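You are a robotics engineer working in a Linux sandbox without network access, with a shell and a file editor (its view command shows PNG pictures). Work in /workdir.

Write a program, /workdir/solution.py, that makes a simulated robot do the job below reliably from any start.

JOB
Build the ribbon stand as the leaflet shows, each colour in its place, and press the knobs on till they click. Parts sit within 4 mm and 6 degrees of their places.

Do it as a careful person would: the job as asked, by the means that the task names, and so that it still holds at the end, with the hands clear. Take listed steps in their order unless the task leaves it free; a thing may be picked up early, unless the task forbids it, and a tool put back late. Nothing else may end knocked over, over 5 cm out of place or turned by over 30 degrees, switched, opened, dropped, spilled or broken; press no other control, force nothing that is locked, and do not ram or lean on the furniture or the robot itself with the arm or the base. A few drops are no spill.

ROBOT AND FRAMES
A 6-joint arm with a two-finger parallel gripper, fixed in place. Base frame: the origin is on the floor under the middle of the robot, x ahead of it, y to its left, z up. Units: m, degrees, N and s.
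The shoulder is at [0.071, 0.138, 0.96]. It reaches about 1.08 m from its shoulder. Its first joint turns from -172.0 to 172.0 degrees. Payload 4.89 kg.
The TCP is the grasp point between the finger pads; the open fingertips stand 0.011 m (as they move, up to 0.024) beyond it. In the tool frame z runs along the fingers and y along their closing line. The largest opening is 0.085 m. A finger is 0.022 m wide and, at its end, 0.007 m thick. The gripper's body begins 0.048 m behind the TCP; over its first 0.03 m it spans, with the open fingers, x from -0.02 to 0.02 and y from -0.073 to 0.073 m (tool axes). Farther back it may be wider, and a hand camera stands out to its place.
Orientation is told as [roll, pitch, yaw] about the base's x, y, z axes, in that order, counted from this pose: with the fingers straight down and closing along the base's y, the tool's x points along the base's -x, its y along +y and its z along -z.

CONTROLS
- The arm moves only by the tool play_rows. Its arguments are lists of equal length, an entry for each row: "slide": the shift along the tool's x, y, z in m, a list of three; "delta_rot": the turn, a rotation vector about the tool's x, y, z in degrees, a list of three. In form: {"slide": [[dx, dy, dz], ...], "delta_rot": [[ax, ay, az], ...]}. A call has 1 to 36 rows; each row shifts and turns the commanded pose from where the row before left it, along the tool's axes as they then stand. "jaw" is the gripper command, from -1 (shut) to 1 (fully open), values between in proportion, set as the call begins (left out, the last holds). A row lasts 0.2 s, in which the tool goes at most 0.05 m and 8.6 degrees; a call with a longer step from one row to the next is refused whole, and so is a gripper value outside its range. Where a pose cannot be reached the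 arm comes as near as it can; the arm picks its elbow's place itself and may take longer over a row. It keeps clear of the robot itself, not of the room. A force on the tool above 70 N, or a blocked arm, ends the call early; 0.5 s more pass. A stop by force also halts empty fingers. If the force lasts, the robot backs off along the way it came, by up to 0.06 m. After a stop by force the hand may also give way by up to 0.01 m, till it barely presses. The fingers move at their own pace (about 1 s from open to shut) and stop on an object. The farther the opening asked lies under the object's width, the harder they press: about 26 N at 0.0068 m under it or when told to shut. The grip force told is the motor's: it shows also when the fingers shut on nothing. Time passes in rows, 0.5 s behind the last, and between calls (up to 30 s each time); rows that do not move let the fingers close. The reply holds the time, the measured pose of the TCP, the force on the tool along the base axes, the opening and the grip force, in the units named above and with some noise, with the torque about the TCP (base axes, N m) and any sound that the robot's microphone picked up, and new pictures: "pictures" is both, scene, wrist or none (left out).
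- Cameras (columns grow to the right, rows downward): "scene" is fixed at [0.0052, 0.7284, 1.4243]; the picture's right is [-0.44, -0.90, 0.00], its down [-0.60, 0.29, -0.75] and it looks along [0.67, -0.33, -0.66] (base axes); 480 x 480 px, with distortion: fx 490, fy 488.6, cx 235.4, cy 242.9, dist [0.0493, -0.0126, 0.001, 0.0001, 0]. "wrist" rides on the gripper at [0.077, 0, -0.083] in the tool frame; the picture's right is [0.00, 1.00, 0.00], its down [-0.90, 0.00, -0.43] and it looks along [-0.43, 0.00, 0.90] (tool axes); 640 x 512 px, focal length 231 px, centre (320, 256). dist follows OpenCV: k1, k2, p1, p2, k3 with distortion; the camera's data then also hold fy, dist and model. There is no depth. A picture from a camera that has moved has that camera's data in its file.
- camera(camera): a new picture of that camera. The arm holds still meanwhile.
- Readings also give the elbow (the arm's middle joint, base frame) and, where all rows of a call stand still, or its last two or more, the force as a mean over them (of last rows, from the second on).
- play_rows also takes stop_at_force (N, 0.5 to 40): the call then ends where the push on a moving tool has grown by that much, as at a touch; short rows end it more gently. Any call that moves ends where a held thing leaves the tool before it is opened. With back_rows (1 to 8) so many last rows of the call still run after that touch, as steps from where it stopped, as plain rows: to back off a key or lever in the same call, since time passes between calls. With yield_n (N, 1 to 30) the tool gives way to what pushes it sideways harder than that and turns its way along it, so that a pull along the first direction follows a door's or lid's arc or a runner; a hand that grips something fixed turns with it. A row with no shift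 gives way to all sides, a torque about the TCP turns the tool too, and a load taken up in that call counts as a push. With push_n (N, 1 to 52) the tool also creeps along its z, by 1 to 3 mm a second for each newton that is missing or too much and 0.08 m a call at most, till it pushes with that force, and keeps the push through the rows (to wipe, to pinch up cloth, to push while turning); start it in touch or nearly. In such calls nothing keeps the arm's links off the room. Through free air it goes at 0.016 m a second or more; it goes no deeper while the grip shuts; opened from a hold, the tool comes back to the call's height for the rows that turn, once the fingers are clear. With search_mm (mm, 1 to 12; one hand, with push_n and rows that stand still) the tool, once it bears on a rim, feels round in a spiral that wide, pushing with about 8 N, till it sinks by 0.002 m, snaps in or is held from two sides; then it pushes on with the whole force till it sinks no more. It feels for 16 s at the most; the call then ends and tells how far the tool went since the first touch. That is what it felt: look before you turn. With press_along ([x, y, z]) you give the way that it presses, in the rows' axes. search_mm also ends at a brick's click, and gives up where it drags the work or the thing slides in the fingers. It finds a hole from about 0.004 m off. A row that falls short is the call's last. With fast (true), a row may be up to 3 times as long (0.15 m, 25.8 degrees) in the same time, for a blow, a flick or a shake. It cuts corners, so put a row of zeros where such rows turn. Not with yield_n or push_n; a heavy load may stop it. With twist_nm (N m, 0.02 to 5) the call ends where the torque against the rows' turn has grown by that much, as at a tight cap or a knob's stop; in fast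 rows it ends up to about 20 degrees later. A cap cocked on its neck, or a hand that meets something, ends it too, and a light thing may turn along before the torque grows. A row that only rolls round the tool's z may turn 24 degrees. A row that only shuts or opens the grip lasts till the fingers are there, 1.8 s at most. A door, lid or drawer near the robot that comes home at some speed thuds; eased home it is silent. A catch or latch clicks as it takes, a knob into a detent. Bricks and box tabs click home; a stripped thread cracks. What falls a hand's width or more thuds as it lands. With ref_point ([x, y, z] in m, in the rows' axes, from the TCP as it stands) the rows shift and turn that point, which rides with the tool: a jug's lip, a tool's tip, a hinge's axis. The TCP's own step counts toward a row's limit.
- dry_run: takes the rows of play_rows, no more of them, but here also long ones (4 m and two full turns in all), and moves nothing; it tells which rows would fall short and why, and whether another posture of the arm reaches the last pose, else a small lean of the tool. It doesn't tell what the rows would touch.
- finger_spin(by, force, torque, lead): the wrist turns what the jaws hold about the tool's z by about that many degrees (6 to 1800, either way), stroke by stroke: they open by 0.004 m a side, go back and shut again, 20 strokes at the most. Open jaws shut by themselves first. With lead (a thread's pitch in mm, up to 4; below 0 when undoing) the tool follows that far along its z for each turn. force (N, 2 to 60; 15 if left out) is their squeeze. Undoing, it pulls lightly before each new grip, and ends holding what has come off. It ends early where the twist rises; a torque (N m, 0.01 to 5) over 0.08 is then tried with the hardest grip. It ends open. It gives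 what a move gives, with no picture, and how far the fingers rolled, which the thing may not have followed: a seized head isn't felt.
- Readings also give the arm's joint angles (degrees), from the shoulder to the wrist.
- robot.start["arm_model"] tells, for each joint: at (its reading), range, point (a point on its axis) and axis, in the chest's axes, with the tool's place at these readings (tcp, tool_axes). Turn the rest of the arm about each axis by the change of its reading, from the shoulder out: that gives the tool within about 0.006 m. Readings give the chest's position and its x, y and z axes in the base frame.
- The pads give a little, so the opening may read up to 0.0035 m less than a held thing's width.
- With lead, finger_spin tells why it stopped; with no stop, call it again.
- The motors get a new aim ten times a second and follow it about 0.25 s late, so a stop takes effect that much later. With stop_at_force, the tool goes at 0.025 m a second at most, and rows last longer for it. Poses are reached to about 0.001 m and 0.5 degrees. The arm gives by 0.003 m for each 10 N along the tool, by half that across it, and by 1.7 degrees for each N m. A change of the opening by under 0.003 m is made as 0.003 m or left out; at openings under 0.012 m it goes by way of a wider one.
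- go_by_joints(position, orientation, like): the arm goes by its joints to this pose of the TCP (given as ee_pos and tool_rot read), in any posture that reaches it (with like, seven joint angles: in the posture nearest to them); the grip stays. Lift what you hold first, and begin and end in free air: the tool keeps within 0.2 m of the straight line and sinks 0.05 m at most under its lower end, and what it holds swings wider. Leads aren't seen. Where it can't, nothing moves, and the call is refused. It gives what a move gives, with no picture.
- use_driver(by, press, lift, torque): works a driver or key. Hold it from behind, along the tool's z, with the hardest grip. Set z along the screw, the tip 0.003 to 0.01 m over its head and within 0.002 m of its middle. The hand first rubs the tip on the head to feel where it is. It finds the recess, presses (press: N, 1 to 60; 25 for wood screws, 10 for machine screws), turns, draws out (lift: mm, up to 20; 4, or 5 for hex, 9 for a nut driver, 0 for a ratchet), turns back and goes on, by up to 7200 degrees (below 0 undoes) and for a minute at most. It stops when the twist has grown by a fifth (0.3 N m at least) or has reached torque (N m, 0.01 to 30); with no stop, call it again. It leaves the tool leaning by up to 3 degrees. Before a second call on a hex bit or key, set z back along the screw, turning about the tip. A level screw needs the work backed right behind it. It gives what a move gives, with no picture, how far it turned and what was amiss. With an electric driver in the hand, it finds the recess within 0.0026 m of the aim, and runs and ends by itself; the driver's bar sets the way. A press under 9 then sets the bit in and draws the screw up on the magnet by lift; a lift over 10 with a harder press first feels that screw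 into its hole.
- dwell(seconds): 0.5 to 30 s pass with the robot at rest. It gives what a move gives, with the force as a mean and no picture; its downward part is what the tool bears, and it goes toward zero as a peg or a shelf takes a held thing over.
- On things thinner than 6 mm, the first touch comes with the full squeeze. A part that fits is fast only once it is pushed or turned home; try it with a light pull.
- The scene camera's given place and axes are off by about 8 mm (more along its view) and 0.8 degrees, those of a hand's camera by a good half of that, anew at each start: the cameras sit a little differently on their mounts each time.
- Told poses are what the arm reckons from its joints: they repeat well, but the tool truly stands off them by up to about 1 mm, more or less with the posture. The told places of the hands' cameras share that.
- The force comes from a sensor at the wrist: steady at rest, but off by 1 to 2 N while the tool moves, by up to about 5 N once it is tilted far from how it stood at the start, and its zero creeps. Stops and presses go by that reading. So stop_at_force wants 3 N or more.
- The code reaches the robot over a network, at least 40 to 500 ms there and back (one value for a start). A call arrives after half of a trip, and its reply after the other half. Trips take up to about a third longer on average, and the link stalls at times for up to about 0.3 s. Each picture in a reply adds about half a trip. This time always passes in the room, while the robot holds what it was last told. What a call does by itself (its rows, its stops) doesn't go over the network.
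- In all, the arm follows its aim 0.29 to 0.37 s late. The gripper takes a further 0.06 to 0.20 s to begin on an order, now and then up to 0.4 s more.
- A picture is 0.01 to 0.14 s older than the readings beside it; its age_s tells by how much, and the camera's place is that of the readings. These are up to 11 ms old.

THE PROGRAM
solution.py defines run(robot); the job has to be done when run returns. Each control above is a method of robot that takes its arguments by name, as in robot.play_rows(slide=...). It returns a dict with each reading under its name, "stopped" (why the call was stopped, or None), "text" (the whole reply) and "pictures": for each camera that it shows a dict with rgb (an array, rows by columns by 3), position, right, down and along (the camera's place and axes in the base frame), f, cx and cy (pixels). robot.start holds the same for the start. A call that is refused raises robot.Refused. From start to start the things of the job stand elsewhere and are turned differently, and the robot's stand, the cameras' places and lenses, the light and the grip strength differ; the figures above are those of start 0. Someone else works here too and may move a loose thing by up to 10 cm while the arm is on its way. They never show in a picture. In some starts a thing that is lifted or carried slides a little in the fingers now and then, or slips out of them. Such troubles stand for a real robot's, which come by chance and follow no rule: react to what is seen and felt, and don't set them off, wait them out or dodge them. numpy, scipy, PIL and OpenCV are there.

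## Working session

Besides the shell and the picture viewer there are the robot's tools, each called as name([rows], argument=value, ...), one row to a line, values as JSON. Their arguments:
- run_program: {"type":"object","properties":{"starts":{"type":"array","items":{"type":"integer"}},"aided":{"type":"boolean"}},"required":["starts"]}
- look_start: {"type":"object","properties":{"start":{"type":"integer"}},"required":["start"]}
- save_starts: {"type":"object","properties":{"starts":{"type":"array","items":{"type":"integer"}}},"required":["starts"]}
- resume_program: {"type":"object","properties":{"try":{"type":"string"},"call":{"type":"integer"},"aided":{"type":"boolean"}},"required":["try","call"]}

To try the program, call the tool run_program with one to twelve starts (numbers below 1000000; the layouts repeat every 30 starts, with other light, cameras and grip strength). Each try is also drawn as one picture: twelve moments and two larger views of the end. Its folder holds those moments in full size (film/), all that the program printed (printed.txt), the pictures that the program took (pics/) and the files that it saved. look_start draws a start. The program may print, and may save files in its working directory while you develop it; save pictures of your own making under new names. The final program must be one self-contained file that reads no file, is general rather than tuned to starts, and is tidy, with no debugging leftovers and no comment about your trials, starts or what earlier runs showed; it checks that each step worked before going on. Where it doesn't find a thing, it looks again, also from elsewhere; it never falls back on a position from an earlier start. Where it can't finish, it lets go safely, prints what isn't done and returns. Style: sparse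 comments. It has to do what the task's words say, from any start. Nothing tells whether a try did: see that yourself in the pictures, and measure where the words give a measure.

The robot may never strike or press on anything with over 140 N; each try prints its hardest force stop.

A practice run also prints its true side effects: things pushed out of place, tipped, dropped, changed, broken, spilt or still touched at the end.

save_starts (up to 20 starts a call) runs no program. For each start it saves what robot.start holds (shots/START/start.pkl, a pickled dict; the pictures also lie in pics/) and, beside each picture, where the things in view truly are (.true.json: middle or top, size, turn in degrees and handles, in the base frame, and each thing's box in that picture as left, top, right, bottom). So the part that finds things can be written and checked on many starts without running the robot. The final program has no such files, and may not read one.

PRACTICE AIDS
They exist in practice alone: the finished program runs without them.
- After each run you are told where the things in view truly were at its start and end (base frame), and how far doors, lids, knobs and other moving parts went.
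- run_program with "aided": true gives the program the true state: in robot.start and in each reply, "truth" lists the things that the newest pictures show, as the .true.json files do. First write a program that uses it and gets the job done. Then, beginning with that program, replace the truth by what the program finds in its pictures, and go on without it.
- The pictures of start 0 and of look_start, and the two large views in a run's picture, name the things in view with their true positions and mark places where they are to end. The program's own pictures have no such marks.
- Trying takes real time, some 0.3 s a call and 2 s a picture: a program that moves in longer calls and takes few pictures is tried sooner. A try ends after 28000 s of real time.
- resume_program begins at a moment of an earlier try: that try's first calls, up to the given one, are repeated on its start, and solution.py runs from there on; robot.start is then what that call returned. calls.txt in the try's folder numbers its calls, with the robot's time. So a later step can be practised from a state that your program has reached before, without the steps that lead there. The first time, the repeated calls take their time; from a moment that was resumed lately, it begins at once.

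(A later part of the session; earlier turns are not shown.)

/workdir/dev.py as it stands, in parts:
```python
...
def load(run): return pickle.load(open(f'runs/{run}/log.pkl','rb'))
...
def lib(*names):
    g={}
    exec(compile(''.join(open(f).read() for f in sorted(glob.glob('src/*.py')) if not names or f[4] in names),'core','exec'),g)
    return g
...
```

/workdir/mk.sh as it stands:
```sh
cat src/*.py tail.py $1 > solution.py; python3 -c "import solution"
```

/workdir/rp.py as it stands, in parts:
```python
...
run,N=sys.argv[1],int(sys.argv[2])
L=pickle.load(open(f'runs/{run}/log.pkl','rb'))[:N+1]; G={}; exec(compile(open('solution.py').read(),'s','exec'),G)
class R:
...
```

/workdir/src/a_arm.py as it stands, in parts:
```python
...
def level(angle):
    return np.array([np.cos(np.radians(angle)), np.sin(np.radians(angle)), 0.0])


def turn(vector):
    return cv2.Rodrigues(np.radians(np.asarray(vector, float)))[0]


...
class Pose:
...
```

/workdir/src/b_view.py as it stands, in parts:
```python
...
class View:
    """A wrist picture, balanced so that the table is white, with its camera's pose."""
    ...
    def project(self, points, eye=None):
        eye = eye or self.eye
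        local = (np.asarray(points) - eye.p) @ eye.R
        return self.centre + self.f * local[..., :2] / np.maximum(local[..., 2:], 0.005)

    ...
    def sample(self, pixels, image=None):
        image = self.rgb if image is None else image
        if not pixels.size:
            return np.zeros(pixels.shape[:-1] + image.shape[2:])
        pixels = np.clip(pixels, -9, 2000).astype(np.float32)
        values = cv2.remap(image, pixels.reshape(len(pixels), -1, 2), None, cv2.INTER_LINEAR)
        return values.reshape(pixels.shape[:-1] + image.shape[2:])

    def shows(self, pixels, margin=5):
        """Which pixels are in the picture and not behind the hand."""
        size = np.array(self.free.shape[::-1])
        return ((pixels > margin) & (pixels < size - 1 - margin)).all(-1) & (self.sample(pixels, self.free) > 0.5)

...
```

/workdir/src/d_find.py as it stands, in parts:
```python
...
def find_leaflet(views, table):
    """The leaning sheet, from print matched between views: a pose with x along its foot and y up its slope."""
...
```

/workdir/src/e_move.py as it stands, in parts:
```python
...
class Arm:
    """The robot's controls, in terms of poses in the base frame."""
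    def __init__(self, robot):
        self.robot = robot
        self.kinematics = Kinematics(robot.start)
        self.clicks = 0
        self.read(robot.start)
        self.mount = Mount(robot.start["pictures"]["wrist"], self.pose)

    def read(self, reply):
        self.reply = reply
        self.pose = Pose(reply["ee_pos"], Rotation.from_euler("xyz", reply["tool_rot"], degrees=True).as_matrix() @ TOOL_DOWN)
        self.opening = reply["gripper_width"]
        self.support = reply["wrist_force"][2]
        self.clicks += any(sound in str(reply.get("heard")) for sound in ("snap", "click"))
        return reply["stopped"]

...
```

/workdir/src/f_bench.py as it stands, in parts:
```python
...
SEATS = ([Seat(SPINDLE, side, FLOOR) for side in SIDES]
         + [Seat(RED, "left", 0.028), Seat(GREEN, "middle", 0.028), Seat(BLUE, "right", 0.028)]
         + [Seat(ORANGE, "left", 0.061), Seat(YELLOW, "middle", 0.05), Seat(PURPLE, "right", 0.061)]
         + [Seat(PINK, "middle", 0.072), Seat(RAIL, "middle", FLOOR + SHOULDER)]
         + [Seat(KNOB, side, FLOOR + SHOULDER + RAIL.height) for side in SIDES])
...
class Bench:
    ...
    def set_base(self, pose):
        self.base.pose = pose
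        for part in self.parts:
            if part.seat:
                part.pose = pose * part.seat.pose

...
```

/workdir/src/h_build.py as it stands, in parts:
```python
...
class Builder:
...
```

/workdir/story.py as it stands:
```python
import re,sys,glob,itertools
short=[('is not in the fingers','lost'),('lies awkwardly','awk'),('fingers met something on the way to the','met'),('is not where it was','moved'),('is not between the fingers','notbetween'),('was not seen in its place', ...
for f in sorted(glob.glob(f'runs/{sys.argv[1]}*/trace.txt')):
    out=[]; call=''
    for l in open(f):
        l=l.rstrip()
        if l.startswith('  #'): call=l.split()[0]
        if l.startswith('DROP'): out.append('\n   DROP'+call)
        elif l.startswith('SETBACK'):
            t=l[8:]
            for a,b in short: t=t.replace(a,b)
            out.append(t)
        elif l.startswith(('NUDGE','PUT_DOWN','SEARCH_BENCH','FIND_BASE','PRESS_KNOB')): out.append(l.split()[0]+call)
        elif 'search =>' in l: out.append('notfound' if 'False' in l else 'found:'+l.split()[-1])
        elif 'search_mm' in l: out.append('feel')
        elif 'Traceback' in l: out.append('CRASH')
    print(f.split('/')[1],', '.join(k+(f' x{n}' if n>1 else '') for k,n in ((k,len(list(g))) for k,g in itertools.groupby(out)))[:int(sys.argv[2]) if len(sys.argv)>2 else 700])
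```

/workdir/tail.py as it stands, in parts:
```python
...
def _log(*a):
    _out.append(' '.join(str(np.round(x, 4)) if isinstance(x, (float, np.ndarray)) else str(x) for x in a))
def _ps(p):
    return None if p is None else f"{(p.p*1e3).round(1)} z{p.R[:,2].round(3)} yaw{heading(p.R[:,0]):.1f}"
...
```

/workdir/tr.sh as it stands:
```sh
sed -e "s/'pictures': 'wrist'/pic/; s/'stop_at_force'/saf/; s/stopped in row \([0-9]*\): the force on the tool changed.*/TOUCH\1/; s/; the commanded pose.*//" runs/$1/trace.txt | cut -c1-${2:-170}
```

View /workdir/runs/013_start39/film.png

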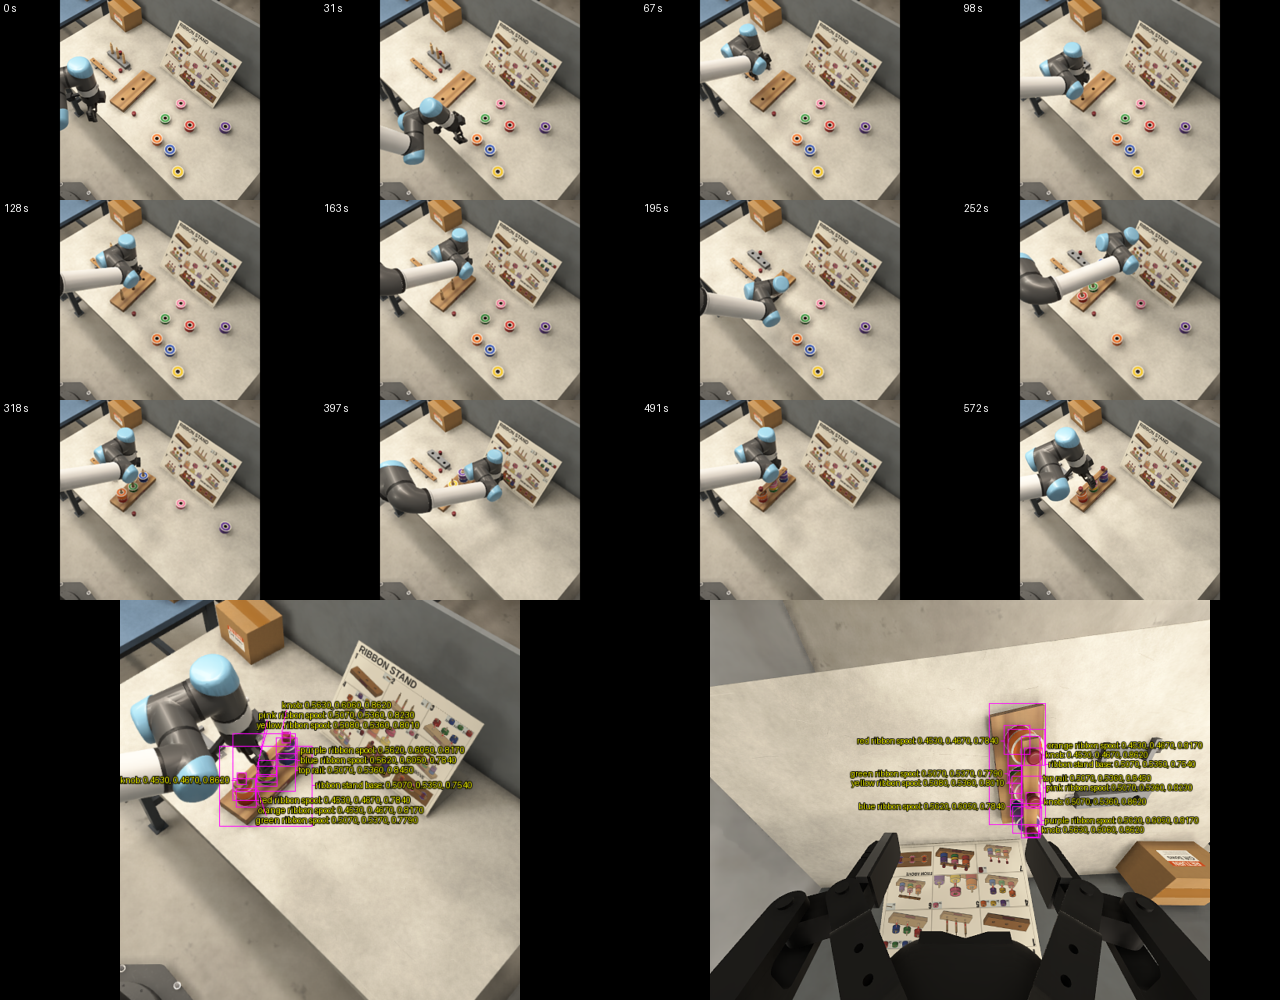

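```bash
cd /workdir && cat > leaf.py <<'EOF'
import glob,pickle,re,numpy as np,cv2,os
G={}; exec(''.join(open(f).read() for f in sorted(glob.glob('src/*.py'))),G); globals().update(G)
seen={}
for d in sorted(glob.glob('runs/0*_start*'),reverse=True):
    s=int(d.split('start')[1])
    if s%30 not in seen and os.path.exists(d+'/log.pkl') and int(d[5:8])>=4: seen[s%30]=d
print(sorted(seen))
tiles=[]
for k in sorted(seen):
    L=pickle.load(open(seen[k]+'/log.pkl','rb'))
    class R: start=L[0]
    arm=Arm(R); views=[]
    for r in L[1:]:
        if 'wrist' in r.get('pictures',{}) and 'ee_pos' in r:
            arm.read(r); views.append((r,arm.pose,arm.opening))
    V=[View(r['pictures']['wrist'],p,o,arm.mount) for r,p,o in views[:5]]
    lf=find_leaflet(V,0.74)
    if not lf: print('none',k); continue
    X,Y=np.meshgrid(np.linspace(-0.23,0.23,300),np.linspace(0.31,0.0,200))
    P=lf(np.dstack([X,Y,0*X]))
    best=None
    for r,p,o in views:
        v=View(r['pictures']['wrist'],p,o,arm.mount)
        px=v.project(P[::20,::20]); sh=v.shows(px).mean()
        area=cv2.contourArea(cv2.convexHull(px.reshape(-1,2).astype(np.float32)))
        sc=min(area,1e5)*sh**12
        if best is None or sc>best[0]: best=(sc,v)
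    t=np.clip(best[1].sample(best[1].project(P))*230,0,255).astype(np.uint8)
    cv2.putText(t,seen[k].split('start')[1],(250,16),0,0.6,(255,0,0),2); tiles.append(t)
while len(tiles)%5: tiles.append(0*tiles[0])
cv2.imwrite('v/leaflets.png',np.vstack([np.hstack(tiles[i:i+5]) for i in range(0,len(tiles),5)])[...,::-1])
EOF
OMP_NUM_THREADS=1 python3 leaf.py
```

```text
[0, 1, 2, 3, 4, 5, 7, 8, 9, 10, 11, 12, 13, 14, 15, 16, 17, 18, 19, 20, 21, 22, 23, 24, 25, 26, 27, 28, 29]
```

View /workdir/v/leaflets.png

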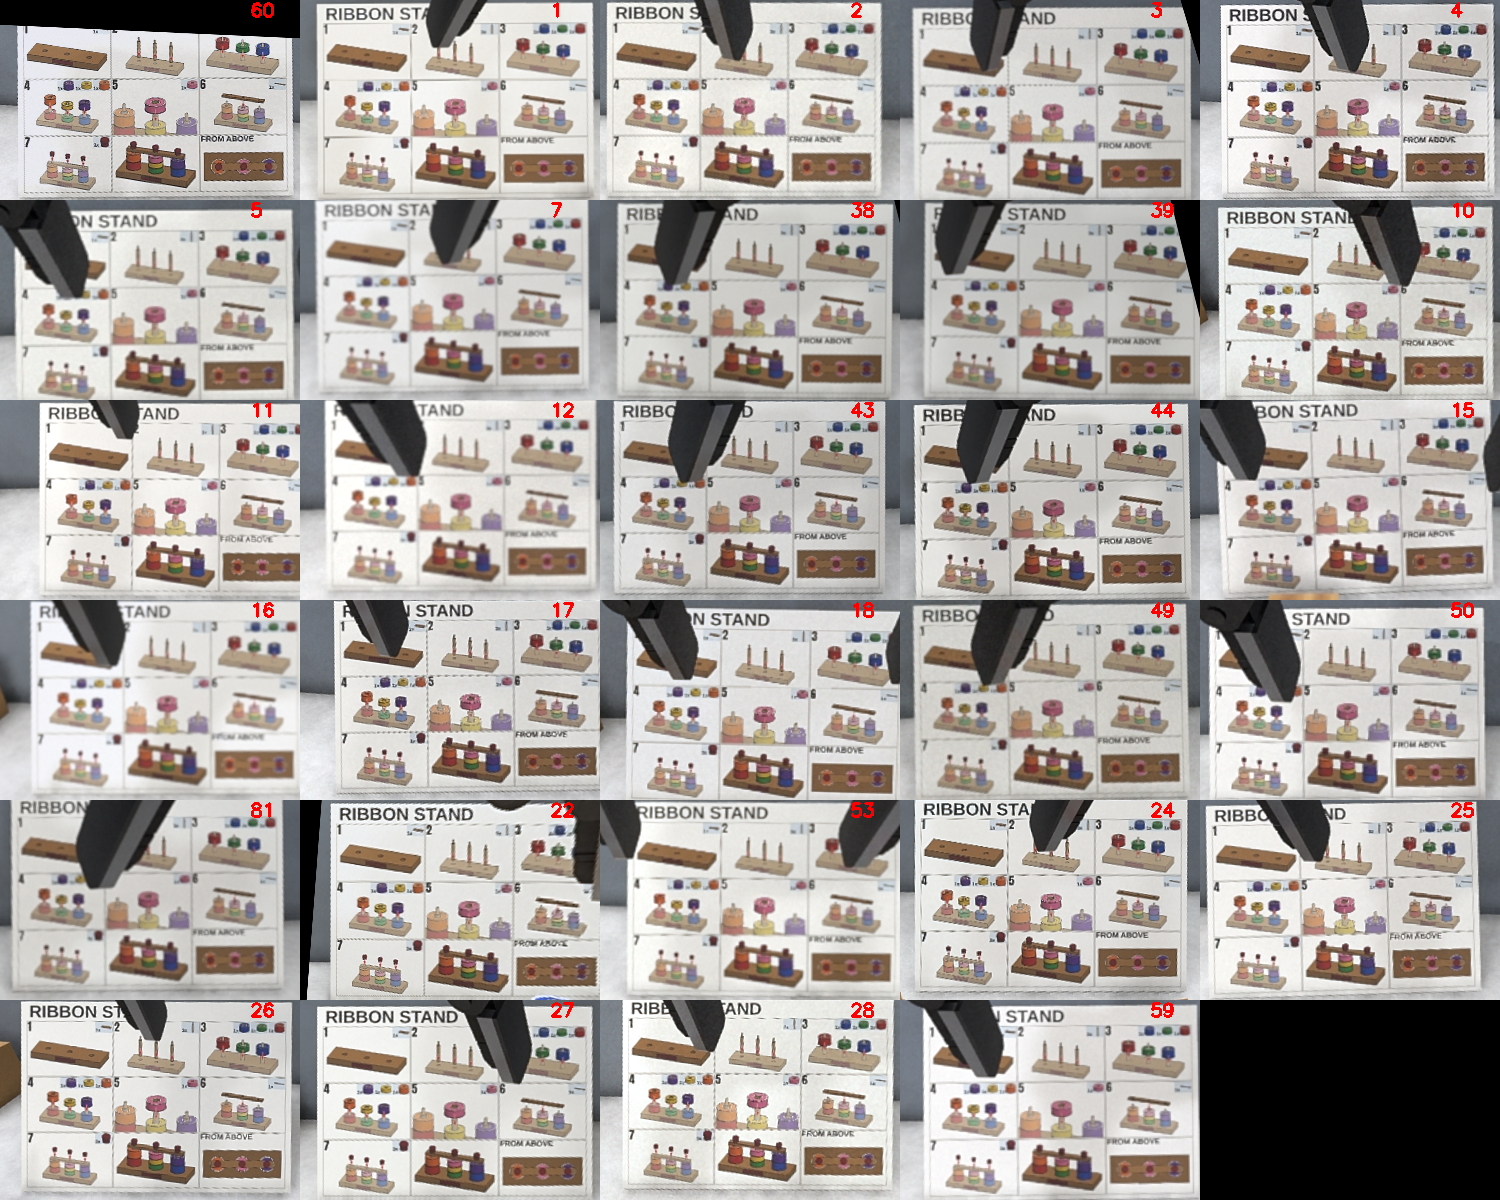

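```bash
cd /workdir && cat > odd.py <<'EOF'

# ---- rarely used paths (development only) ----
_odd = {}
_place = Builder.place
def _place2(self, seat):
    if 'rng' not in _odd:
        rng = _odd['rng'] = np.random.default_rng(int(abs(self.arm.robot.start['pictures']['scene']['rgb'].astype(float).sum())))
        _odd['base'] = {int(rng.integers(0, 3)), int(rng.integers(3, 11)), 13}
        _odd['skip'] = {11}; _odd['deaf'] = {12}
    rng, k = _odd['rng'], SEATS.index(seat)
    if k in _odd['base']:
        _odd['base'].discard(k)
        b = self.bench.base.pose; d = rng.uniform(0.02, 0.1) * level(rng.uniform(0, 360)); a = rng.uniform(-20, 20)
        _log('ODD base', d, a, 'true', _ps(b))
        self.bench.set_base(Pose(b.p + d, turn([0, 0, a]) @ b.R))
    if k in _odd['skip']:
        _odd['skip'].discard(k); _log('ODD no press')
        self.arm.press = lambda *a, **kw: None
        try: return _place(self, seat)
        finally: del self.arm.press
    _place(self, seat)
    if k in _odd['deaf']:
        _odd['deaf'].discard(k); _log('ODD deaf'); self.arm.clicks = 0; self.pressed.discard(seat)
Builder.place = _place2
EOF
sh mk.sh odd.py
```

```text
(no output)
```

run_program(starts=[6,1,2,7], aided=true)

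```text
start 6: the program ran to its end; ended at 757 s after 202 calls; force stops 0; side effects: none; picture: runs/014_start6/film.png
truly, at the start (base frame, m): ribbon stand base middle [0.641, 0.345, 0.754], turned -53.0 degrees; spindle middle [0.435, 0.668, 0.798], turned -45.0 degrees; spindle middle [0.474, 0.63, 0.798], turned -45.0 degrees; spindle middle [0.512, 0.591, 0.798], turned -45.0 degrees; red ribbon spool middle [0.934, -0.004, 0.756], turned -119.0 degrees; orange ribbon spool middle [0.804, 0.054, 0.756], turned -108.0 degrees; green ribbon spool middle [0.862, -0.078, 0.751], turned 73.0 degrees; yellow ribbon spool middle [0.843, 0.146, 0.751], turned 22.0 degrees; pink ribbon spool middle [0.564, 0.24, 0.751], turned 102.0 degrees; blue ribbon spool middle [0.981, 0.143, 0.756], turned 47.0 degrees; purple ribbon spool middle [0.642, 0.136, 0.756], turned 146.0 degrees; top rail middle [0.389, 0.545, 0.759], turned -45.0 degrees; knob middle [0.653, 0.488, 0.751], turned -53.0 degrees; knob middle [0.629, 0.533, 0.751], turned -85.0 degrees; knob middle [0.429, 0.365, 0.751], turned -39.0 degrees
truly, at the end (base frame, m): ribbon stand base middle [0.64, 0.345, 0.754], turned -53.0 degrees; red ribbon spool middle [0.588, 0.416, 0.784], turned 9.0 degrees; orange ribbon spool middle [0.588, 0.416, 0.817], turned -71.0 degrees; green ribbon spool middle [0.641, 0.345, 0.779], turned 170.0 degrees; yellow ribbon spool middle [0.641, 0.346, 0.801], turned 19.0 degrees; pink ribbon spool middle [0.641, 0.345, 0.823], turned 129.0 degrees; blue ribbon spool middle [0.693, 0.275, 0.784], turned 164.0 degrees; purple ribbon spool middle [0.694, 0.275, 0.817], turned 163.0 degrees; top rail middle [0.64, 0.345, 0.845], turned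 127.0 degrees; knob middle [0.587, 0.415, 0.862], turned -116.0 degrees; knob middle [0.64, 0.345, 0.862], turned -98.0 degrees; knob middle [0.693, 0.275, 0.862], turned -42.0 degrees
The ribbon stand is built.
setbacks 4 cpu 38

start 1: the program ran to its end; ended at 624 s after 186 calls; force stops 0; side effects: none; picture: runs/014_start1/film.png
truly, at the start (base frame, m): ribbon stand base middle [0.587, 0.396, 0.754], turned -119.0 degrees; spindle middle [0.435, 0.668, 0.798], turned -45.0 degrees; spindle middle [0.474, 0.629, 0.798], turned -45.0 degrees; spindle middle [0.513, 0.59, 0.798], turned -45.0 degrees; red ribbon spool middle [0.88, 0.307, 0.756], turned -52.0 degrees; orange ribbon spool middle [0.571, 0.101, 0.756], turned 20.0 degrees; green ribbon spool middle [0.871, 0.096, 0.751], turned 108.0 degrees; yellow ribbon spool middle [0.712, 0.265, 0.751], turned 84.0 degrees; pink ribbon spool middle [0.755, 0.067, 0.751], turned -73.0 degrees; blue ribbon spool middle [0.638, 0.166, 0.756], turned 46.0 degrees; purple ribbon spool middle [0.864, -0.104, 0.756], turned 76.0 degrees; top rail middle [0.389, 0.544, 0.759], turned -45.0 degrees; knob middle [0.469, 0.555, 0.751], turned 169.0 degrees; knob middle [0.454, 0.257, 0.751], turned -161.0 degrees; knob middle [0.258, 0.614, 0.751], turned 33.0 degrees
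truly, at the end (base frame, m): ribbon stand base middle [0.588, 0.396, 0.754], turned -119.0 degrees; red ribbon spool middle [0.63, 0.474, 0.784], turned -1.0 degrees; orange ribbon spool middle [0.63, 0.474, 0.817], turned 12.0 degrees; green ribbon spool middle [0.588, 0.396, 0.779], turned 138.0 degrees; yellow ribbon spool middle [0.588, 0.396, 0.801], turned 86.0 degrees; pink ribbon spool middle [0.588, 0.397, 0.823], turned -63.0 degrees; blue ribbon spool middle [0.546, 0.319, 0.784], turned -163.0 degrees; purple ribbon spool middle [0.546, 0.32, 0.817], turned 76.0 degrees; top rail middle [0.588, 0.397, 0.845], turned -118.0 degrees; knob middle [0.587, 0.396, 0.862], turned 121.0 degrees; knob middle [0.63, 0.473, 0.862], turned 170.0 degrees; knob middle [0.546, 0.319, 0.862], turned 114.0 degrees
The ribbon stand is built.
setbacks 4 cpu 39

start 2: the program ran to its end; ended at 954 s after 253 calls; force stops 0; side effects: none; picture: runs/014_start2/film.png
truly, at the start (base frame, m): ribbon stand base middle [0.624, 0.353, 0.754], turned -58.0 degrees; spindle middle [0.435, 0.668, 0.798], turned -45.0 degrees; spindle middle [0.474, 0.629, 0.798], turned -45.0 degrees; spindle middle [0.513, 0.59, 0.798], turned -45.0 degrees; red ribbon spool middle [0.848, 0.258, 0.756], turned 26.0 degrees; orange ribbon spool middle [0.719, 0.458, 0.756], turned -95.0 degrees; green ribbon spool middle [0.563, 0.203, 0.751], turned 10.0 degrees; yellow ribbon spool middle [0.793, -0.028, 0.751], turned -15.0 degrees; pink ribbon spool middle [0.991, -0.051, 0.751], turned 88.0 degrees; blue ribbon spool middle [1.023, 0.208, 0.756], turned -52.0 degrees; purple ribbon spool middle [0.735, 0.17, 0.756], turned 114.0 degrees; top rail middle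 [0.389, 0.544, 0.759], turned -45.0 degrees; knob middle [0.385, 0.651, 0.751], turned -31.0 degrees; knob middle [0.265, 0.527, 0.751], turned 135.0 degrees; knob middle [0.252, 0.608, 0.751], turned 112.0 degrees
truly, at the end (base frame, m): ribbon stand base middle [0.624, 0.354, 0.754], turned -58.0 degrees; spindle middle [0.671, 0.278, 0.802], turned -87.0 degrees; red ribbon spool middle [0.579, 0.428, 0.784], turned 108.0 degrees; orange ribbon spool middle [0.58, 0.428, 0.817], turned -93.0 degrees; green ribbon spool middle [0.625, 0.354, 0.779], turned 32.0 degrees; yellow ribbon spool middle [0.626, 0.353, 0.801], turned -13.0 degrees; pink ribbon spool middle [0.626, 0.353, 0.823], turned 142.0 degrees; blue ribbon spool middle [0.672, 0.278, 0.784], turned 92.0 degrees; purple ribbon spool middle [0.672, 0.278, 0.817], turned 125.0 degrees; top rail middle [0.625, 0.353, 0.845], turned -59.0 degrees; knob middle [0.58, 0.427, 0.862], turned -50.0 degrees; knob middle [0.626, 0.353, 0.862], turned 105.0 degrees; knob middle [0.781, 0.134, 0.751], turned 43.0 degrees
Stopped: the base is not where it was.
Not done: knob (right)
setbacks 19 cpu 43

start 7: the program ran to its end; ended at 720 s after 211 calls; force stops 0; side effects: none; picture: runs/014_start7/film.png
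truly, at the start (base frame, m): ribbon stand base middle [0.443, 0.516, 0.754], turned 82.0 degrees; spindle middle [0.329, 0.845, 0.798], turned -45.0 degrees; spindle middle [0.368, 0.806, 0.798], turned -45.0 degrees; spindle middle [0.407, 0.767, 0.798], turned -45.0 degrees; red ribbon spool middle [0.872, 0.188, 0.756], turned 133.0 degrees; orange ribbon spool middle [0.656, 0.418, 0.756], turned -63.0 degrees; green ribbon spool middle [0.573, 0.279, 0.751], turned -127.0 degrees; yellow ribbon spool middle [0.698, 0.263, 0.751], turned -31.0 degrees; pink ribbon spool middle [0.636, 0.634, 0.751], turned -173.0 degrees; blue ribbon spool middle [0.888, 0.435, 0.756], turned 34.0 degrees; purple ribbon spool middle [0.64, 0.211, 0.756], turned -47.0 degrees; top rail middle [0.283, 0.721, 0.759], turned -45.0 degrees; knob middle [0.316, 0.806, 0.751], turned 139.0 degrees; knob middle [0.54, 0.753, 0.751], turned -152.0 degrees; knob middle [0.491, 0.773, 0.751], turned 75.0 degrees
truly, at the end (base frame, m): ribbon stand base middle [0.443, 0.515, 0.754], turned 82.0 degrees; red ribbon spool middle [0.431, 0.428, 0.784], turned 158.0 degrees; orange ribbon spool middle [0.432, 0.428, 0.817], turned -71.0 degrees; green ribbon spool middle [0.443, 0.515, 0.779], turned 6.0 degrees; yellow ribbon spool middle [0.444, 0.515, 0.801], turned -10.0 degrees; pink ribbon spool middle [0.444, 0.515, 0.823], turned 169.0 degrees; blue ribbon spool middle [0.457, 0.601, 0.784], turned 68.0 degrees; purple ribbon spool middle [0.457, 0.602, 0.817], turned -46.0 degrees; top rail middle [0.443, 0.515, 0.845], turned -98.0 degrees; knob middle [0.457, 0.602, 0.862], turned -99.0 degrees; knob middle [0.431, 0.427, 0.862], turned -170.0 degrees; knob middle [0.443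, 0.515, 0.862], turned 37.0 degrees
The ribbon stand is built.
setbacks 6 cpu 42
```

```bash
cd /workdir && python3 story.py 014 | cut -c1-400; sh tr.sh 014_start2 190 | awk '/ODD base/{n++} n==3{print}' | head -60
```

```text
014_start1 base moved, FIND_BASE#21, feel x2, base moved, FIND_BASE#77, purple moved, found:0/0, PRESS_KNOB#143, PRESS_KNOB#160, base moved, FIND_BASE#175
014_start2 base moved, FIND_BASE#29, base moved, FIND_BASE#81, pink lost, found:0/0, PRESS_KNOB#142, PRESS_KNOB#159, base moved, FIND_BASE#174, base moved x15, PUT_DOWN#246
014_start6 base moved, FIND_BASE#29, feel, base moved, FIND_BASE#119, base was not found, FIND_BASE#131, PRESS_KNOB#154, PRESS_KNOB#171, base moved, FIND_BASE#186
014_start7 base moved, FIND_BASE#42, red moved, found:0/0, base moved, FIND_BASE#71, blue lost, found:0/0, PUT_DOWN#136, top rail awk, found:0/0, PRESS_KNOB#168, PRESS_KNOB#185, base moved, FIND_BASE#200
ODD base [-0.0248  0.0383  0.    ] 1.9829 true [625.5 352.8 740.9] z[0. 0. 1.] yaw-58.4
PLACE 
  #170 t544.7 n26 {pic} [0.6495, 0.3183, 0.9079] [-0.3, 0.0, 23.8] F [-0.83, -0.69, -0.25] w 0.0235 
    measure_hold => [ 0.4 -0.1 28. ] z[ 0.    -0.003 -1.   ] yaw-180.0 ERR [ 0.2 -0.   1.4] tilt 0/1
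    fit track 0.14 moved [-2.  3. -0.] [ 0.   0.  -0.2] -> [598.7 394.  740.9] z[0. 0. 1.] yaw-56.7
SETBACK the base is not where it was
RECOVER
  #171 t546.1 n3 {pic, saf: 25} [0.6496, 0.3181, 0.9142] [-0.3, 0.0, 23.8] F [-1.46, -1.05, 0.1] w 0.0235 
  #172 t552.2 n27 {pic} [0.6451, 0.338, 0.9843] [-0.2, -34.7, -76.5] F [-1.9, -0.37, 0.69] w 0.0235 
  #173 t559.0 n30 {pic} [0.6099, 0.2973, 0.9831] [-0.4, -20.1, 28.1] F [-0.38, -0.82, 0.25] w 0.0235 
  #174 t564.7 n25 {pic} [0.6872, 0.2782, 0.9651] [-0.1, -10.2, 133.2] F [-0.95, -0.81, -0.01] w 0.0235 
    fit track 0.31 moved [ 1.2  0.3 -0. ] [ 0.   0.  -1.8] -> [601.8 391.3 740.9] z[0. 0. 1.] yaw-58.2
FIND_BASE 
    fit track 0.46 moved [-0.9  2.7 -0. ] [ 0.   0.  -0.2] -> [587.1 415.  740.4] z[0. 0. 1.] yaw-58.2
PLACE 
  #175 t570.3 n23 {pic} [0.6345, 0.3373, 0.9092] [-0.3, 0.2, 32.4] F [-0.75, -1.12, -0.08] w 0.0235 
    measure_hold => [ 0.3 -0.  27.9] z[ 0.    -0.003 -1.   ] yaw-180.0 ERR [ 0.3 -1.   0.8] tilt 0/1
    fit track 0.21 moved [-2.7 -0.2 -0. ] [ 0.   0.  -1.4] -> [585.4 412.  740.9] z[0. 0. 1.] yaw-59.3
SETBACK the base is not where it was
RECOVER
  #176 t571.6 n3 {pic, saf: 25} [0.6346, 0.3375, 0.9133] [-0.3, 0.2, 32.4] F [-0.8, -0.76, 0.13] w 0.0235 
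  #177 t577.9 n28 {pic} [0.6298, 0.357, 0.9846] [0.1, -35.1, -74.6] F [-1.82, -0.49, 0.28] w 0.0235 
  #178 t585.1 n32 {pic} [0.617, 0.3274, 0.9848] [0.3, -35.1, 30.1] F [-0.49, -1.77, 0.49] w 0.0235 
  #179 t591.2 n27 {pic} [0.6735, 0.299, 0.9657] [0.1, -10.3, 135.4] F [-0.93, -0.99, 0.11] w 0.0235 
    fit track 0.5 moved [-0.5  2.  -0. ] [ 0.   0.  -0.2] -> [587.5 414.3 740.9] z[0. 0. 1.] yaw-58.2
PLACE 
  #180 t596.4 n22 {pic} [0.6356, 0.3377, 0.9091] [-0.5, -0.2, 32.2] F [-0.82, -0.94, 0.02] w 0.0235 
    measure_hold => [ 0.3  0.  27.9] z[ 0.    -0.003 -1.   ] yaw-180.0 ERR [ 0.5 -0.6  1.7] tilt 0/1
    fit track 0.23 moved [-3.4 -0.4 -0. ] [ 0.   0.  -0.9] -> [584.7 411.9 740.9] z[0. 0. 1.] yaw-58.9
SETBACK the base is not where it was
RECOVER
  #181 t597.7 n3 {pic, saf: 25} [0.6355, 0.3375, 0.9129] [-0.5, -0.2, 32.2] F [-1.04, -1.11, -0.17] w 0.0235 
  #182 t604.0 n28 {pic} [0.6305, 0.358, 0.9843] [-0.1, -35.0, -74.5] F [-2.56, -0.63, 0.46] w 0.0235 
  #183 t611.2 n32 {pic} [0.6168, 0.3259, 0.9845] [0.1, -35.0, 30.3] F [-0.6, -1.54, 0.96] w 0.0235 
  #184 t617.3 n27 {pic} [0.6756, 0.2991, 0.9659] [0.3, -10.0, 135.2] F [-1.55, -1.17, -0.08] w 0.0235 
    fit track 0.47 moved [-0.4  2.1 -0. ] [ 0.   0.  -0.2] -> [587.7 414.3 740.8] z[0. 0. 1.] yaw-58.2
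PLACE 
  #185 t622.5 n22 {pic} [0.6353, 0.3383, 0.9093] [-0.1, -0.3, 32.4] F [-0.86, -1.35, 0.07] w 0.0235 
    measure_hold => [ 0.3 -0.  27.9] z[ 0.    -0.002 -1.   ] yaw-180.0 ERR [ 0.2 -0.9  0.9] tilt 0/0
    fit track 0.19 moved [-4.   0.7 -0. ] [ 0.   0.  -1.1] -> [584.1 413.  740.9] z[0. 0. 1.] yaw-59.1
SETBACK the base is not where it was
RECOVER
  #186 t623.8 n3 {pic, saf: 25} [0.6353, 0.3382, 0.9131] [-0.1, -0.2, 32.4] F [-1.23, -1.15, -0.21] w 0.0235 
  #187 t630.4 n29 {pic} [0.6297, 0.3584, 0.9844] [-0.2, -35.0, -74.4] F [-2.32, -0.71, 0.73] w 0.0235 
  #188 t637.5 n32 {pic} [0.617, 0.3279, 0.9843] [0.1, -35.3, 29.9] F [-0.85, -1.84, 0.18] w 0.0235 
  #189 t643.7 n27 {pic} [0.6741, 0.2988, 0.9666] [-0.1, -10.0, 135.6] F [-0.99, -1.22, -0.35] w 0.0235 
    fit track 0.47 moved [-0.5  2.  -0. ] [ 0.   0.  -0.1] -> [587.5 414.2 740.8] z[0. 0. 1.] yaw-58.1
PLACE 
  #190 t648.8 n22 {pic} [0.6351, 0.3376, 0.9081] [-0.4, 0.2, 32.4] F [-0.68, -1.37, -0.1] w 0.0235 
    measure_hold => [ 0.4 -0.  28. ] z[ 0.    -0.002 -1.   ] yaw-180.0 ERR [-0.2 -0.8  1.6] tilt 0/1
    fit track 0.13 moved [-3.3  0.5 -0. ] [ 0.   0.  -0.9] -> [584.8 412.7 740.9] z[0. 0. 1.] yaw-58.9
SETBACK the base is not where it was
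RECOVER
  #191 t650.2 n3 {pic, saf: 25} [0.6351, 0.3373, 0.9145] [-0.4, 0.2, 32.4] F [-1.07, -0.96, -0.17] w 0.0235 
  #192 t656.5 n28 {pic} [0.6297, 0.3577, 0.9837] [0.0, -35.0, -74.7] F [-2.2, -0.76, 0.72] w 0.0235 
  #193 t663.7 n32 {pic} [0.6173, 0.3271, 0.9844] [0.1, -34.9, 30.2] F [-1.03, -1.71, 0.62] w 0.0235 
  #194 t669.8 n27 {pic} [0.6744, 0.2982, 0.9654] [-0.2, -10.2, 135.3] F [-1.33, -0.94, -0.07] w 0.0235 
    fit track 0.48 moved [-0.3  1.7 -0. ] [ 0.   0.  -0.2] -> [587.8 414.  740.8] z[0. 0. 1.] yaw-58.2
PLACE 
  #195 t675.0 n22 {pic} [0.6348, 0.3375, 0.9088] [-0.6, 0.0, 32.2] F [-1.19, -1.27, 0.29] w 0.0235 
```

```bash
cd /workdir && for r in 6 1; do sh tr.sh 014_start$r 200 | awk '/ODD no press/{c=18} /ODD deaf/{c=8} c>0{print; c--}' | grep -v "fit track"; done
```

```text
ODD no press
PLACE 
  #149 t603.0 n20 {pic} [0.5868, 0.4148, 0.9076] [0.2, 0.1, 37.2] F [-0.26, 0.26, -0.35] w 0.0238 
    measure_hold => [-0.  -0.2 28. ] z[ 0.002  0.002 -1.   ] yaw179.9 ERR [-0.2 -0.3  0.1] tilt 0/0
  #150 t605.3 n5 {saf: 6} [0.587, 0.4157, 0.8935] [0.3, 0.1, 37.2] F [-0.1, 0.51, 0.45] w 0.0238 
  #151 t607.7 n7 {saf: 6, pic} [0.5875, 0.416, 0.879] [0.2, 0.0, 37.2] F [-0.53, 0.59, 5.76] w 0.0238 
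  #152 t609.5 n3  [0.5876, 0.4161, 0.8791] [0.2, 0.1, 37.2] F [-0.6, 0.5, 4.74] w 0.0238 
  #153 t612.1 n4 {'jaw': -0.11} [0.5875, 0.416, 0.8792] [0.2, 0.1, 37.2] F [-0.45, 0.6, 0.32] w 0.038 
  #154 t614.1 n5 {pic} [0.5866, 0.4154, 0.9232] [0.2, 0.1, 37.2] F [-0.39, 0.44, -0.23] w 0.038 
    fit on_seat 0.74 moved [0.6 0.4 0.5] [0. 0. 0.] -> [587.4 415.7 850.5] z[0. 0. 1.] yaw-53.0
    on_seat => True
PRESS_KNOB 
  #155 t616.0 n3 {pic, 'jaw': -1.0} [0.5876, 0.4151, 0.9218] [0.0, -0.1, 36.8] F [-0.15, 0.51, -0.27] w 0.0 
  #156 t617.9 n4 {'jaw': -1.0} [0.5877, 0.4151, 0.9217] [0.1, -0.1, 36.9] F [-0.13, 0.43, -0.03] w 0.0 
  #157 t620.6 n10 {saf: 5} [0.5873, 0.4156, 0.8986] [0.1, -0.1, 36.9] F [-0.4, 0.4, 1.7] w 0.0 TOUCH9
ODD deaf
PRESS_KNOB 
  #172 t660.1 n3 {pic, 'jaw': -1.0} [0.6395, 0.345, 0.9217] [-0.2, 0.2, 17.1] F [-0.3, 0.3, -0.32] w 0.0 
  #173 t662.1 n4 {'jaw': -1.0} [0.6396, 0.3451, 0.9217] [-0.2, 0.2, 17.1] F [-0.22, 0.28, -0.33] w 0.0 
  #174 t664.8 n10 {saf: 5} [0.6399, 0.345, 0.8971] [-0.1, 0.2, 17.1] F [-0.3, 0.3, 1.4] w 0.0 TOUCH9
  #175 t668.2 n12 {'push_n': 34} [0.6414, 0.3462, 0.8964] [-0.1, -0.4, 17.1] F [-1.46, 0.17, 28.92] w 0.0 
  #176 t669.8 n3  [0.6408, 0.3456, 0.8969] [0.1, -0.1, 17.1] F [-0.69, 0.38, 12.98] w 0.0 
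  #177 t671.7 n4 {pic} [0.6399, 0.3455, 0.9179] [0.1, 0.1, 17.1] F [-0.07, 0.38, -0.25] w 0.0 
ODD no press
PLACE 
  #139 t497.4 n17 {pic} [0.6303, 0.4729, 0.9084] [0.2, 0.0, -8.8] F [0.82, 0.08, -1.56] w 0.0235 
    measure_hold => [ 0.5 -0.2 28.2] z[ 0.002  0.003 -1.   ] yaw-180.0 ERR [-0.3 -0.1 -0.3] tilt 0/0
  #140 t499.4 n5 {saf: 6} [0.6307, 0.473, 0.8944] [0.2, 0.0, -8.8] F [0.38, -0.08, -0.79] w 0.0235 
  #141 t501.5 n7 {saf: 6, pic} [0.6302, 0.4735, 0.8794] [0.1, 0.0, -8.8] F [0.45, -0.52, 6.2] w 0.0235 TOUCH7
  #142 t503.6 n4 {'jaw': -0.11} [0.6302, 0.4736, 0.8795] [0.1, 0.0, -8.8] F [0.89, -0.54, -0.86] w 0.0381 
  #143 t505.5 n5 {pic} [0.6302, 0.4737, 0.9244] [0.1, 0.0, -8.8] F [0.8, -0.49, -0.93] w 0.0381 
    fit on_seat 0.85 moved [0.5 0.1 0.6] [0. 0. 0.] -> [630.4 473.4 850.4] z[0. 0. 1.] yaw-118.8
    on_seat => True
PRESS_KNOB 
  #144 t507.1 n3 {pic, 'jaw': -1.0} [0.6301, 0.4736, 0.9223] [0.1, 0.0, -8.8] F [0.5, -0.14, -0.83] w 0.0 
  #145 t508.9 n4 {'jaw': -1.0} [0.6301, 0.4736, 0.9223] [0.1, 0.0, -8.8] F [0.38, -0.13, -0.77] w 0.0 
  #146 t511.4 n10 {saf: 5} [0.6306, 0.4731, 0.8985] [0.1, 0.0, -8.8] F [0.4, -0.5, -0.5] w 0.0 TOUCH9
  #147 t514.6 n12 {'push_n': 34} [0.6318, 0.4742, 0.8962] [0.6, -0.5, -8.8] F [-0.77, -0.73, 28.49] w 0.0 heard: snap
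ODD deaf
PRESS_KNOB 
  #161 t549.2 n3 {pic, 'jaw': -1.0} [0.5876, 0.3964, 0.9221] [0.2, 0.0, -8.6] F [-0.06, -0.92, -1.79] w 0.0 
  #162 t551.0 n4 {'jaw': -1.0} [0.5877, 0.3964, 0.9221] [0.2, 0.0, -8.6] F [-0.01, -0.87, -2.01] w 0.0 
  #163 t553.6 n10 {saf: 5} [0.5876, 0.3967, 0.8972] [0.2, 0.0, -8.6] F [0.3, 0.0, 0.2] w 0.0 TOUCH9
  #164 t556.8 n12 {'push_n': 34} [0.5892, 0.3968, 0.8965] [0.6, -0.5, -8.6] F [0.0, -0.89, 29.2] w 0.0 
  #165 t558.3 n3  [0.5888, 0.3968, 0.8968] [0.5, 0.0, -8.6] F [0.49, 0.11, 12.87] w 0.0 
  #166 t560.0 n4 {pic} [0.5876, 0.3964, 0.9178] [0.3, 0.2, -8.6] F [0.49, -0.18, -1.16] w 0.0 
```

```bash
cd /workdir && cat > bm.py <<'EOF'
import glob,re,numpy as np,sys
for d in sorted(glob.glob('runs/01[0-3]_start*')):
    L=open(d+'/trace.txt').read().split('\n')
    base=None; one=[]; rev=[]; state=None
    for i,l in enumerate(L):
        if l.startswith(('PLACE','RECOVER','PICK')): state=l[:4]; first=True
        m=re.match(r'\s+fit track ([\d.]+) moved.*-> \[\s*([-\d.]+)\s+([-\d.]+)\s+([-\d.]+)',l)
        if m:
            if state=='PLAC': one.append(float(m[1]))
            if state=='RECO' and first: rev.append(float(m[1])); first=False
    print(d[5:], 'min',np.sort(one)[:3],'med',np.median(one),'review',rev)
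EOF
python3 bm.py | cut -c1-170
```

```text
010_start0 min [0.63 0.64 0.66] med 0.92 review []
010_start1 min [0.54 0.6  0.64] med 0.92 review []
010_start10 min [0.63 0.64 0.65] med 0.92 review [0.97]
010_start11 min [0.58 0.63 0.63] med 0.92 review []
010_start12 min [0.5  0.62 0.63] med 0.91 review []
010_start14 min [0.52 0.57 0.63] med 0.915 review []
010_start16 min [0.5  0.58 0.64] med 0.91 review [0.94]
010_start2 min [0.63 0.63 0.65] med 0.92 review [0.98, 0.62]
010_start4 min [0.59 0.61 0.63] med 0.92 review []
010_start5 min [0.62 0.63 0.64] med 0.915 review []
010_start7 min [0.59 0.63 0.63] med 0.905 review []
010_start8 min [0.59 0.61 0.63] med 0.875 review [0.94]
011_start17 min [0.89 0.95 0.95] med 0.96 review [0.96, 0.98, 0.97, 0.98, 0.94, 0.94, 0.96, 0.98]
011_start18 min [0.59 0.64 0.69] med 0.92 review [0.92, 0.99, 0.98, 0.98, 0.97, 0.96]
011_start19 min [0.96 0.96 0.96] med 0.965 review [0.97, 0.98, 0.98, 0.97, 0.97, 0.95, 0.93, 0.92]
011_start22 min [0.57 0.64 0.75] med 0.93 review [0.88, 0.97, 0.96, 0.99, 0.9, 0.91, 0.94, 0.96, 0.97, 0.97, 0.97]
011_start23 min [0.6  0.66 0.74] med 0.925 review [0.95, 0.97]
011_start24 min [0.95 0.95 0.97] med 0.95 review [0.96, 0.95, 0.97, 0.98, 0.97, 0.97, 0.98, 0.97]
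011_start25 min [0.6  0.64 0.64] med 0.93 review [0.98, 0.92, 0.94, 0.96, 0.97, 0.97, 0.97, 0.91, 0.96, 0.97, 0.96]
011_start26 min [0.87 0.89 0.9 ] med 0.93 review [0.97, 0.93, 0.98, 0.97, 0.96, 0.96, 0.97, 0.83, 0.84, 0.84, 0.52, 0.82, 0.94, 0.83, 0.85]
012_start17 min [0.59 0.63 0.63] med 0.92 review [0.98, 0.96, 0.96, 0.99, 0.94, 0.94, 0.87, 0.85, 0.94]
012_start19 min [0.62 0.63 0.64] med 0.925 review [0.91, 0.91, 0.84, 0.97, 0.83, 0.62, 0.92]
012_start22 min [0.62 0.63 0.64] med 0.91 review [0.89, 0.93, 0.94, 0.95]
012_start24 min [0.38 0.54 0.61] med 0.895 review [0.97, 0.67, 0.95, 0.83, 0.95, 0.94]
012_start25 min [0.63 0.65 0.65] med 0.93 review [0.98, 0.92, 0.94, 0.96, 0.93, 0.92, 0.96, 0.95, 0.96, 0.94, 0.95, 0.94, 0.93, 0.97, 0.96, 0.94, 0.95, 0.96]
012_start26 min [0.53 0.57 0.63] med 0.93 review [0.95, 0.99, 0.98, 0.94, 0.96, 0.97, 0.98, 0.98, 0.98, 0.98, 0.98, 0.97, 0.98, 0.97, 0.98, 0.97, 0.98]
012_start27 min [0.59 0.59 0.63] med 0.92 review [0.98, 0.98, 0.97, 0.88, 0.92, 0.94, 0.96]
012_start28 min [0.5  0.57 0.58] med 0.89 review [0.94, 0.93, 0.93, 0.92, 0.93, 0.98, 0.97, 0.88, 0.91, 0.97, 0.93]
013_start30 min [0.59 0.63 0.65] med 0.89 review [0.96, 0.98]
013_start38 min [0.61 0.65 0.65] med 0.92 review []
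013_start39 min [0.59 0.6  0.62] med 0.9 review [0.96]
013_start43 min [0.65 0.67 0.69] med 0.92 review []
013_start44 min [0.58 0.62 0.63] med 0.925 review []
013_start49 min [0.5  0.59 0.61] med 0.92 review []
013_start50 min [0.5  0.5  0.62] med 0.93 review []
013_start51 min [0.56 0.57 0.62] med 0.92 review []
013_start53 min [0.61 0.64 0.64] med 0.91 review [0.98, 0.94]
013_start59 min [0.57 0.63 0.64] med 0.89 review [0.94]
013_start60 min [0.65 0.66 0.68] med 0.92 review []
013_start81 min [0.5  0.57 0.63] med 0.91 review []
```

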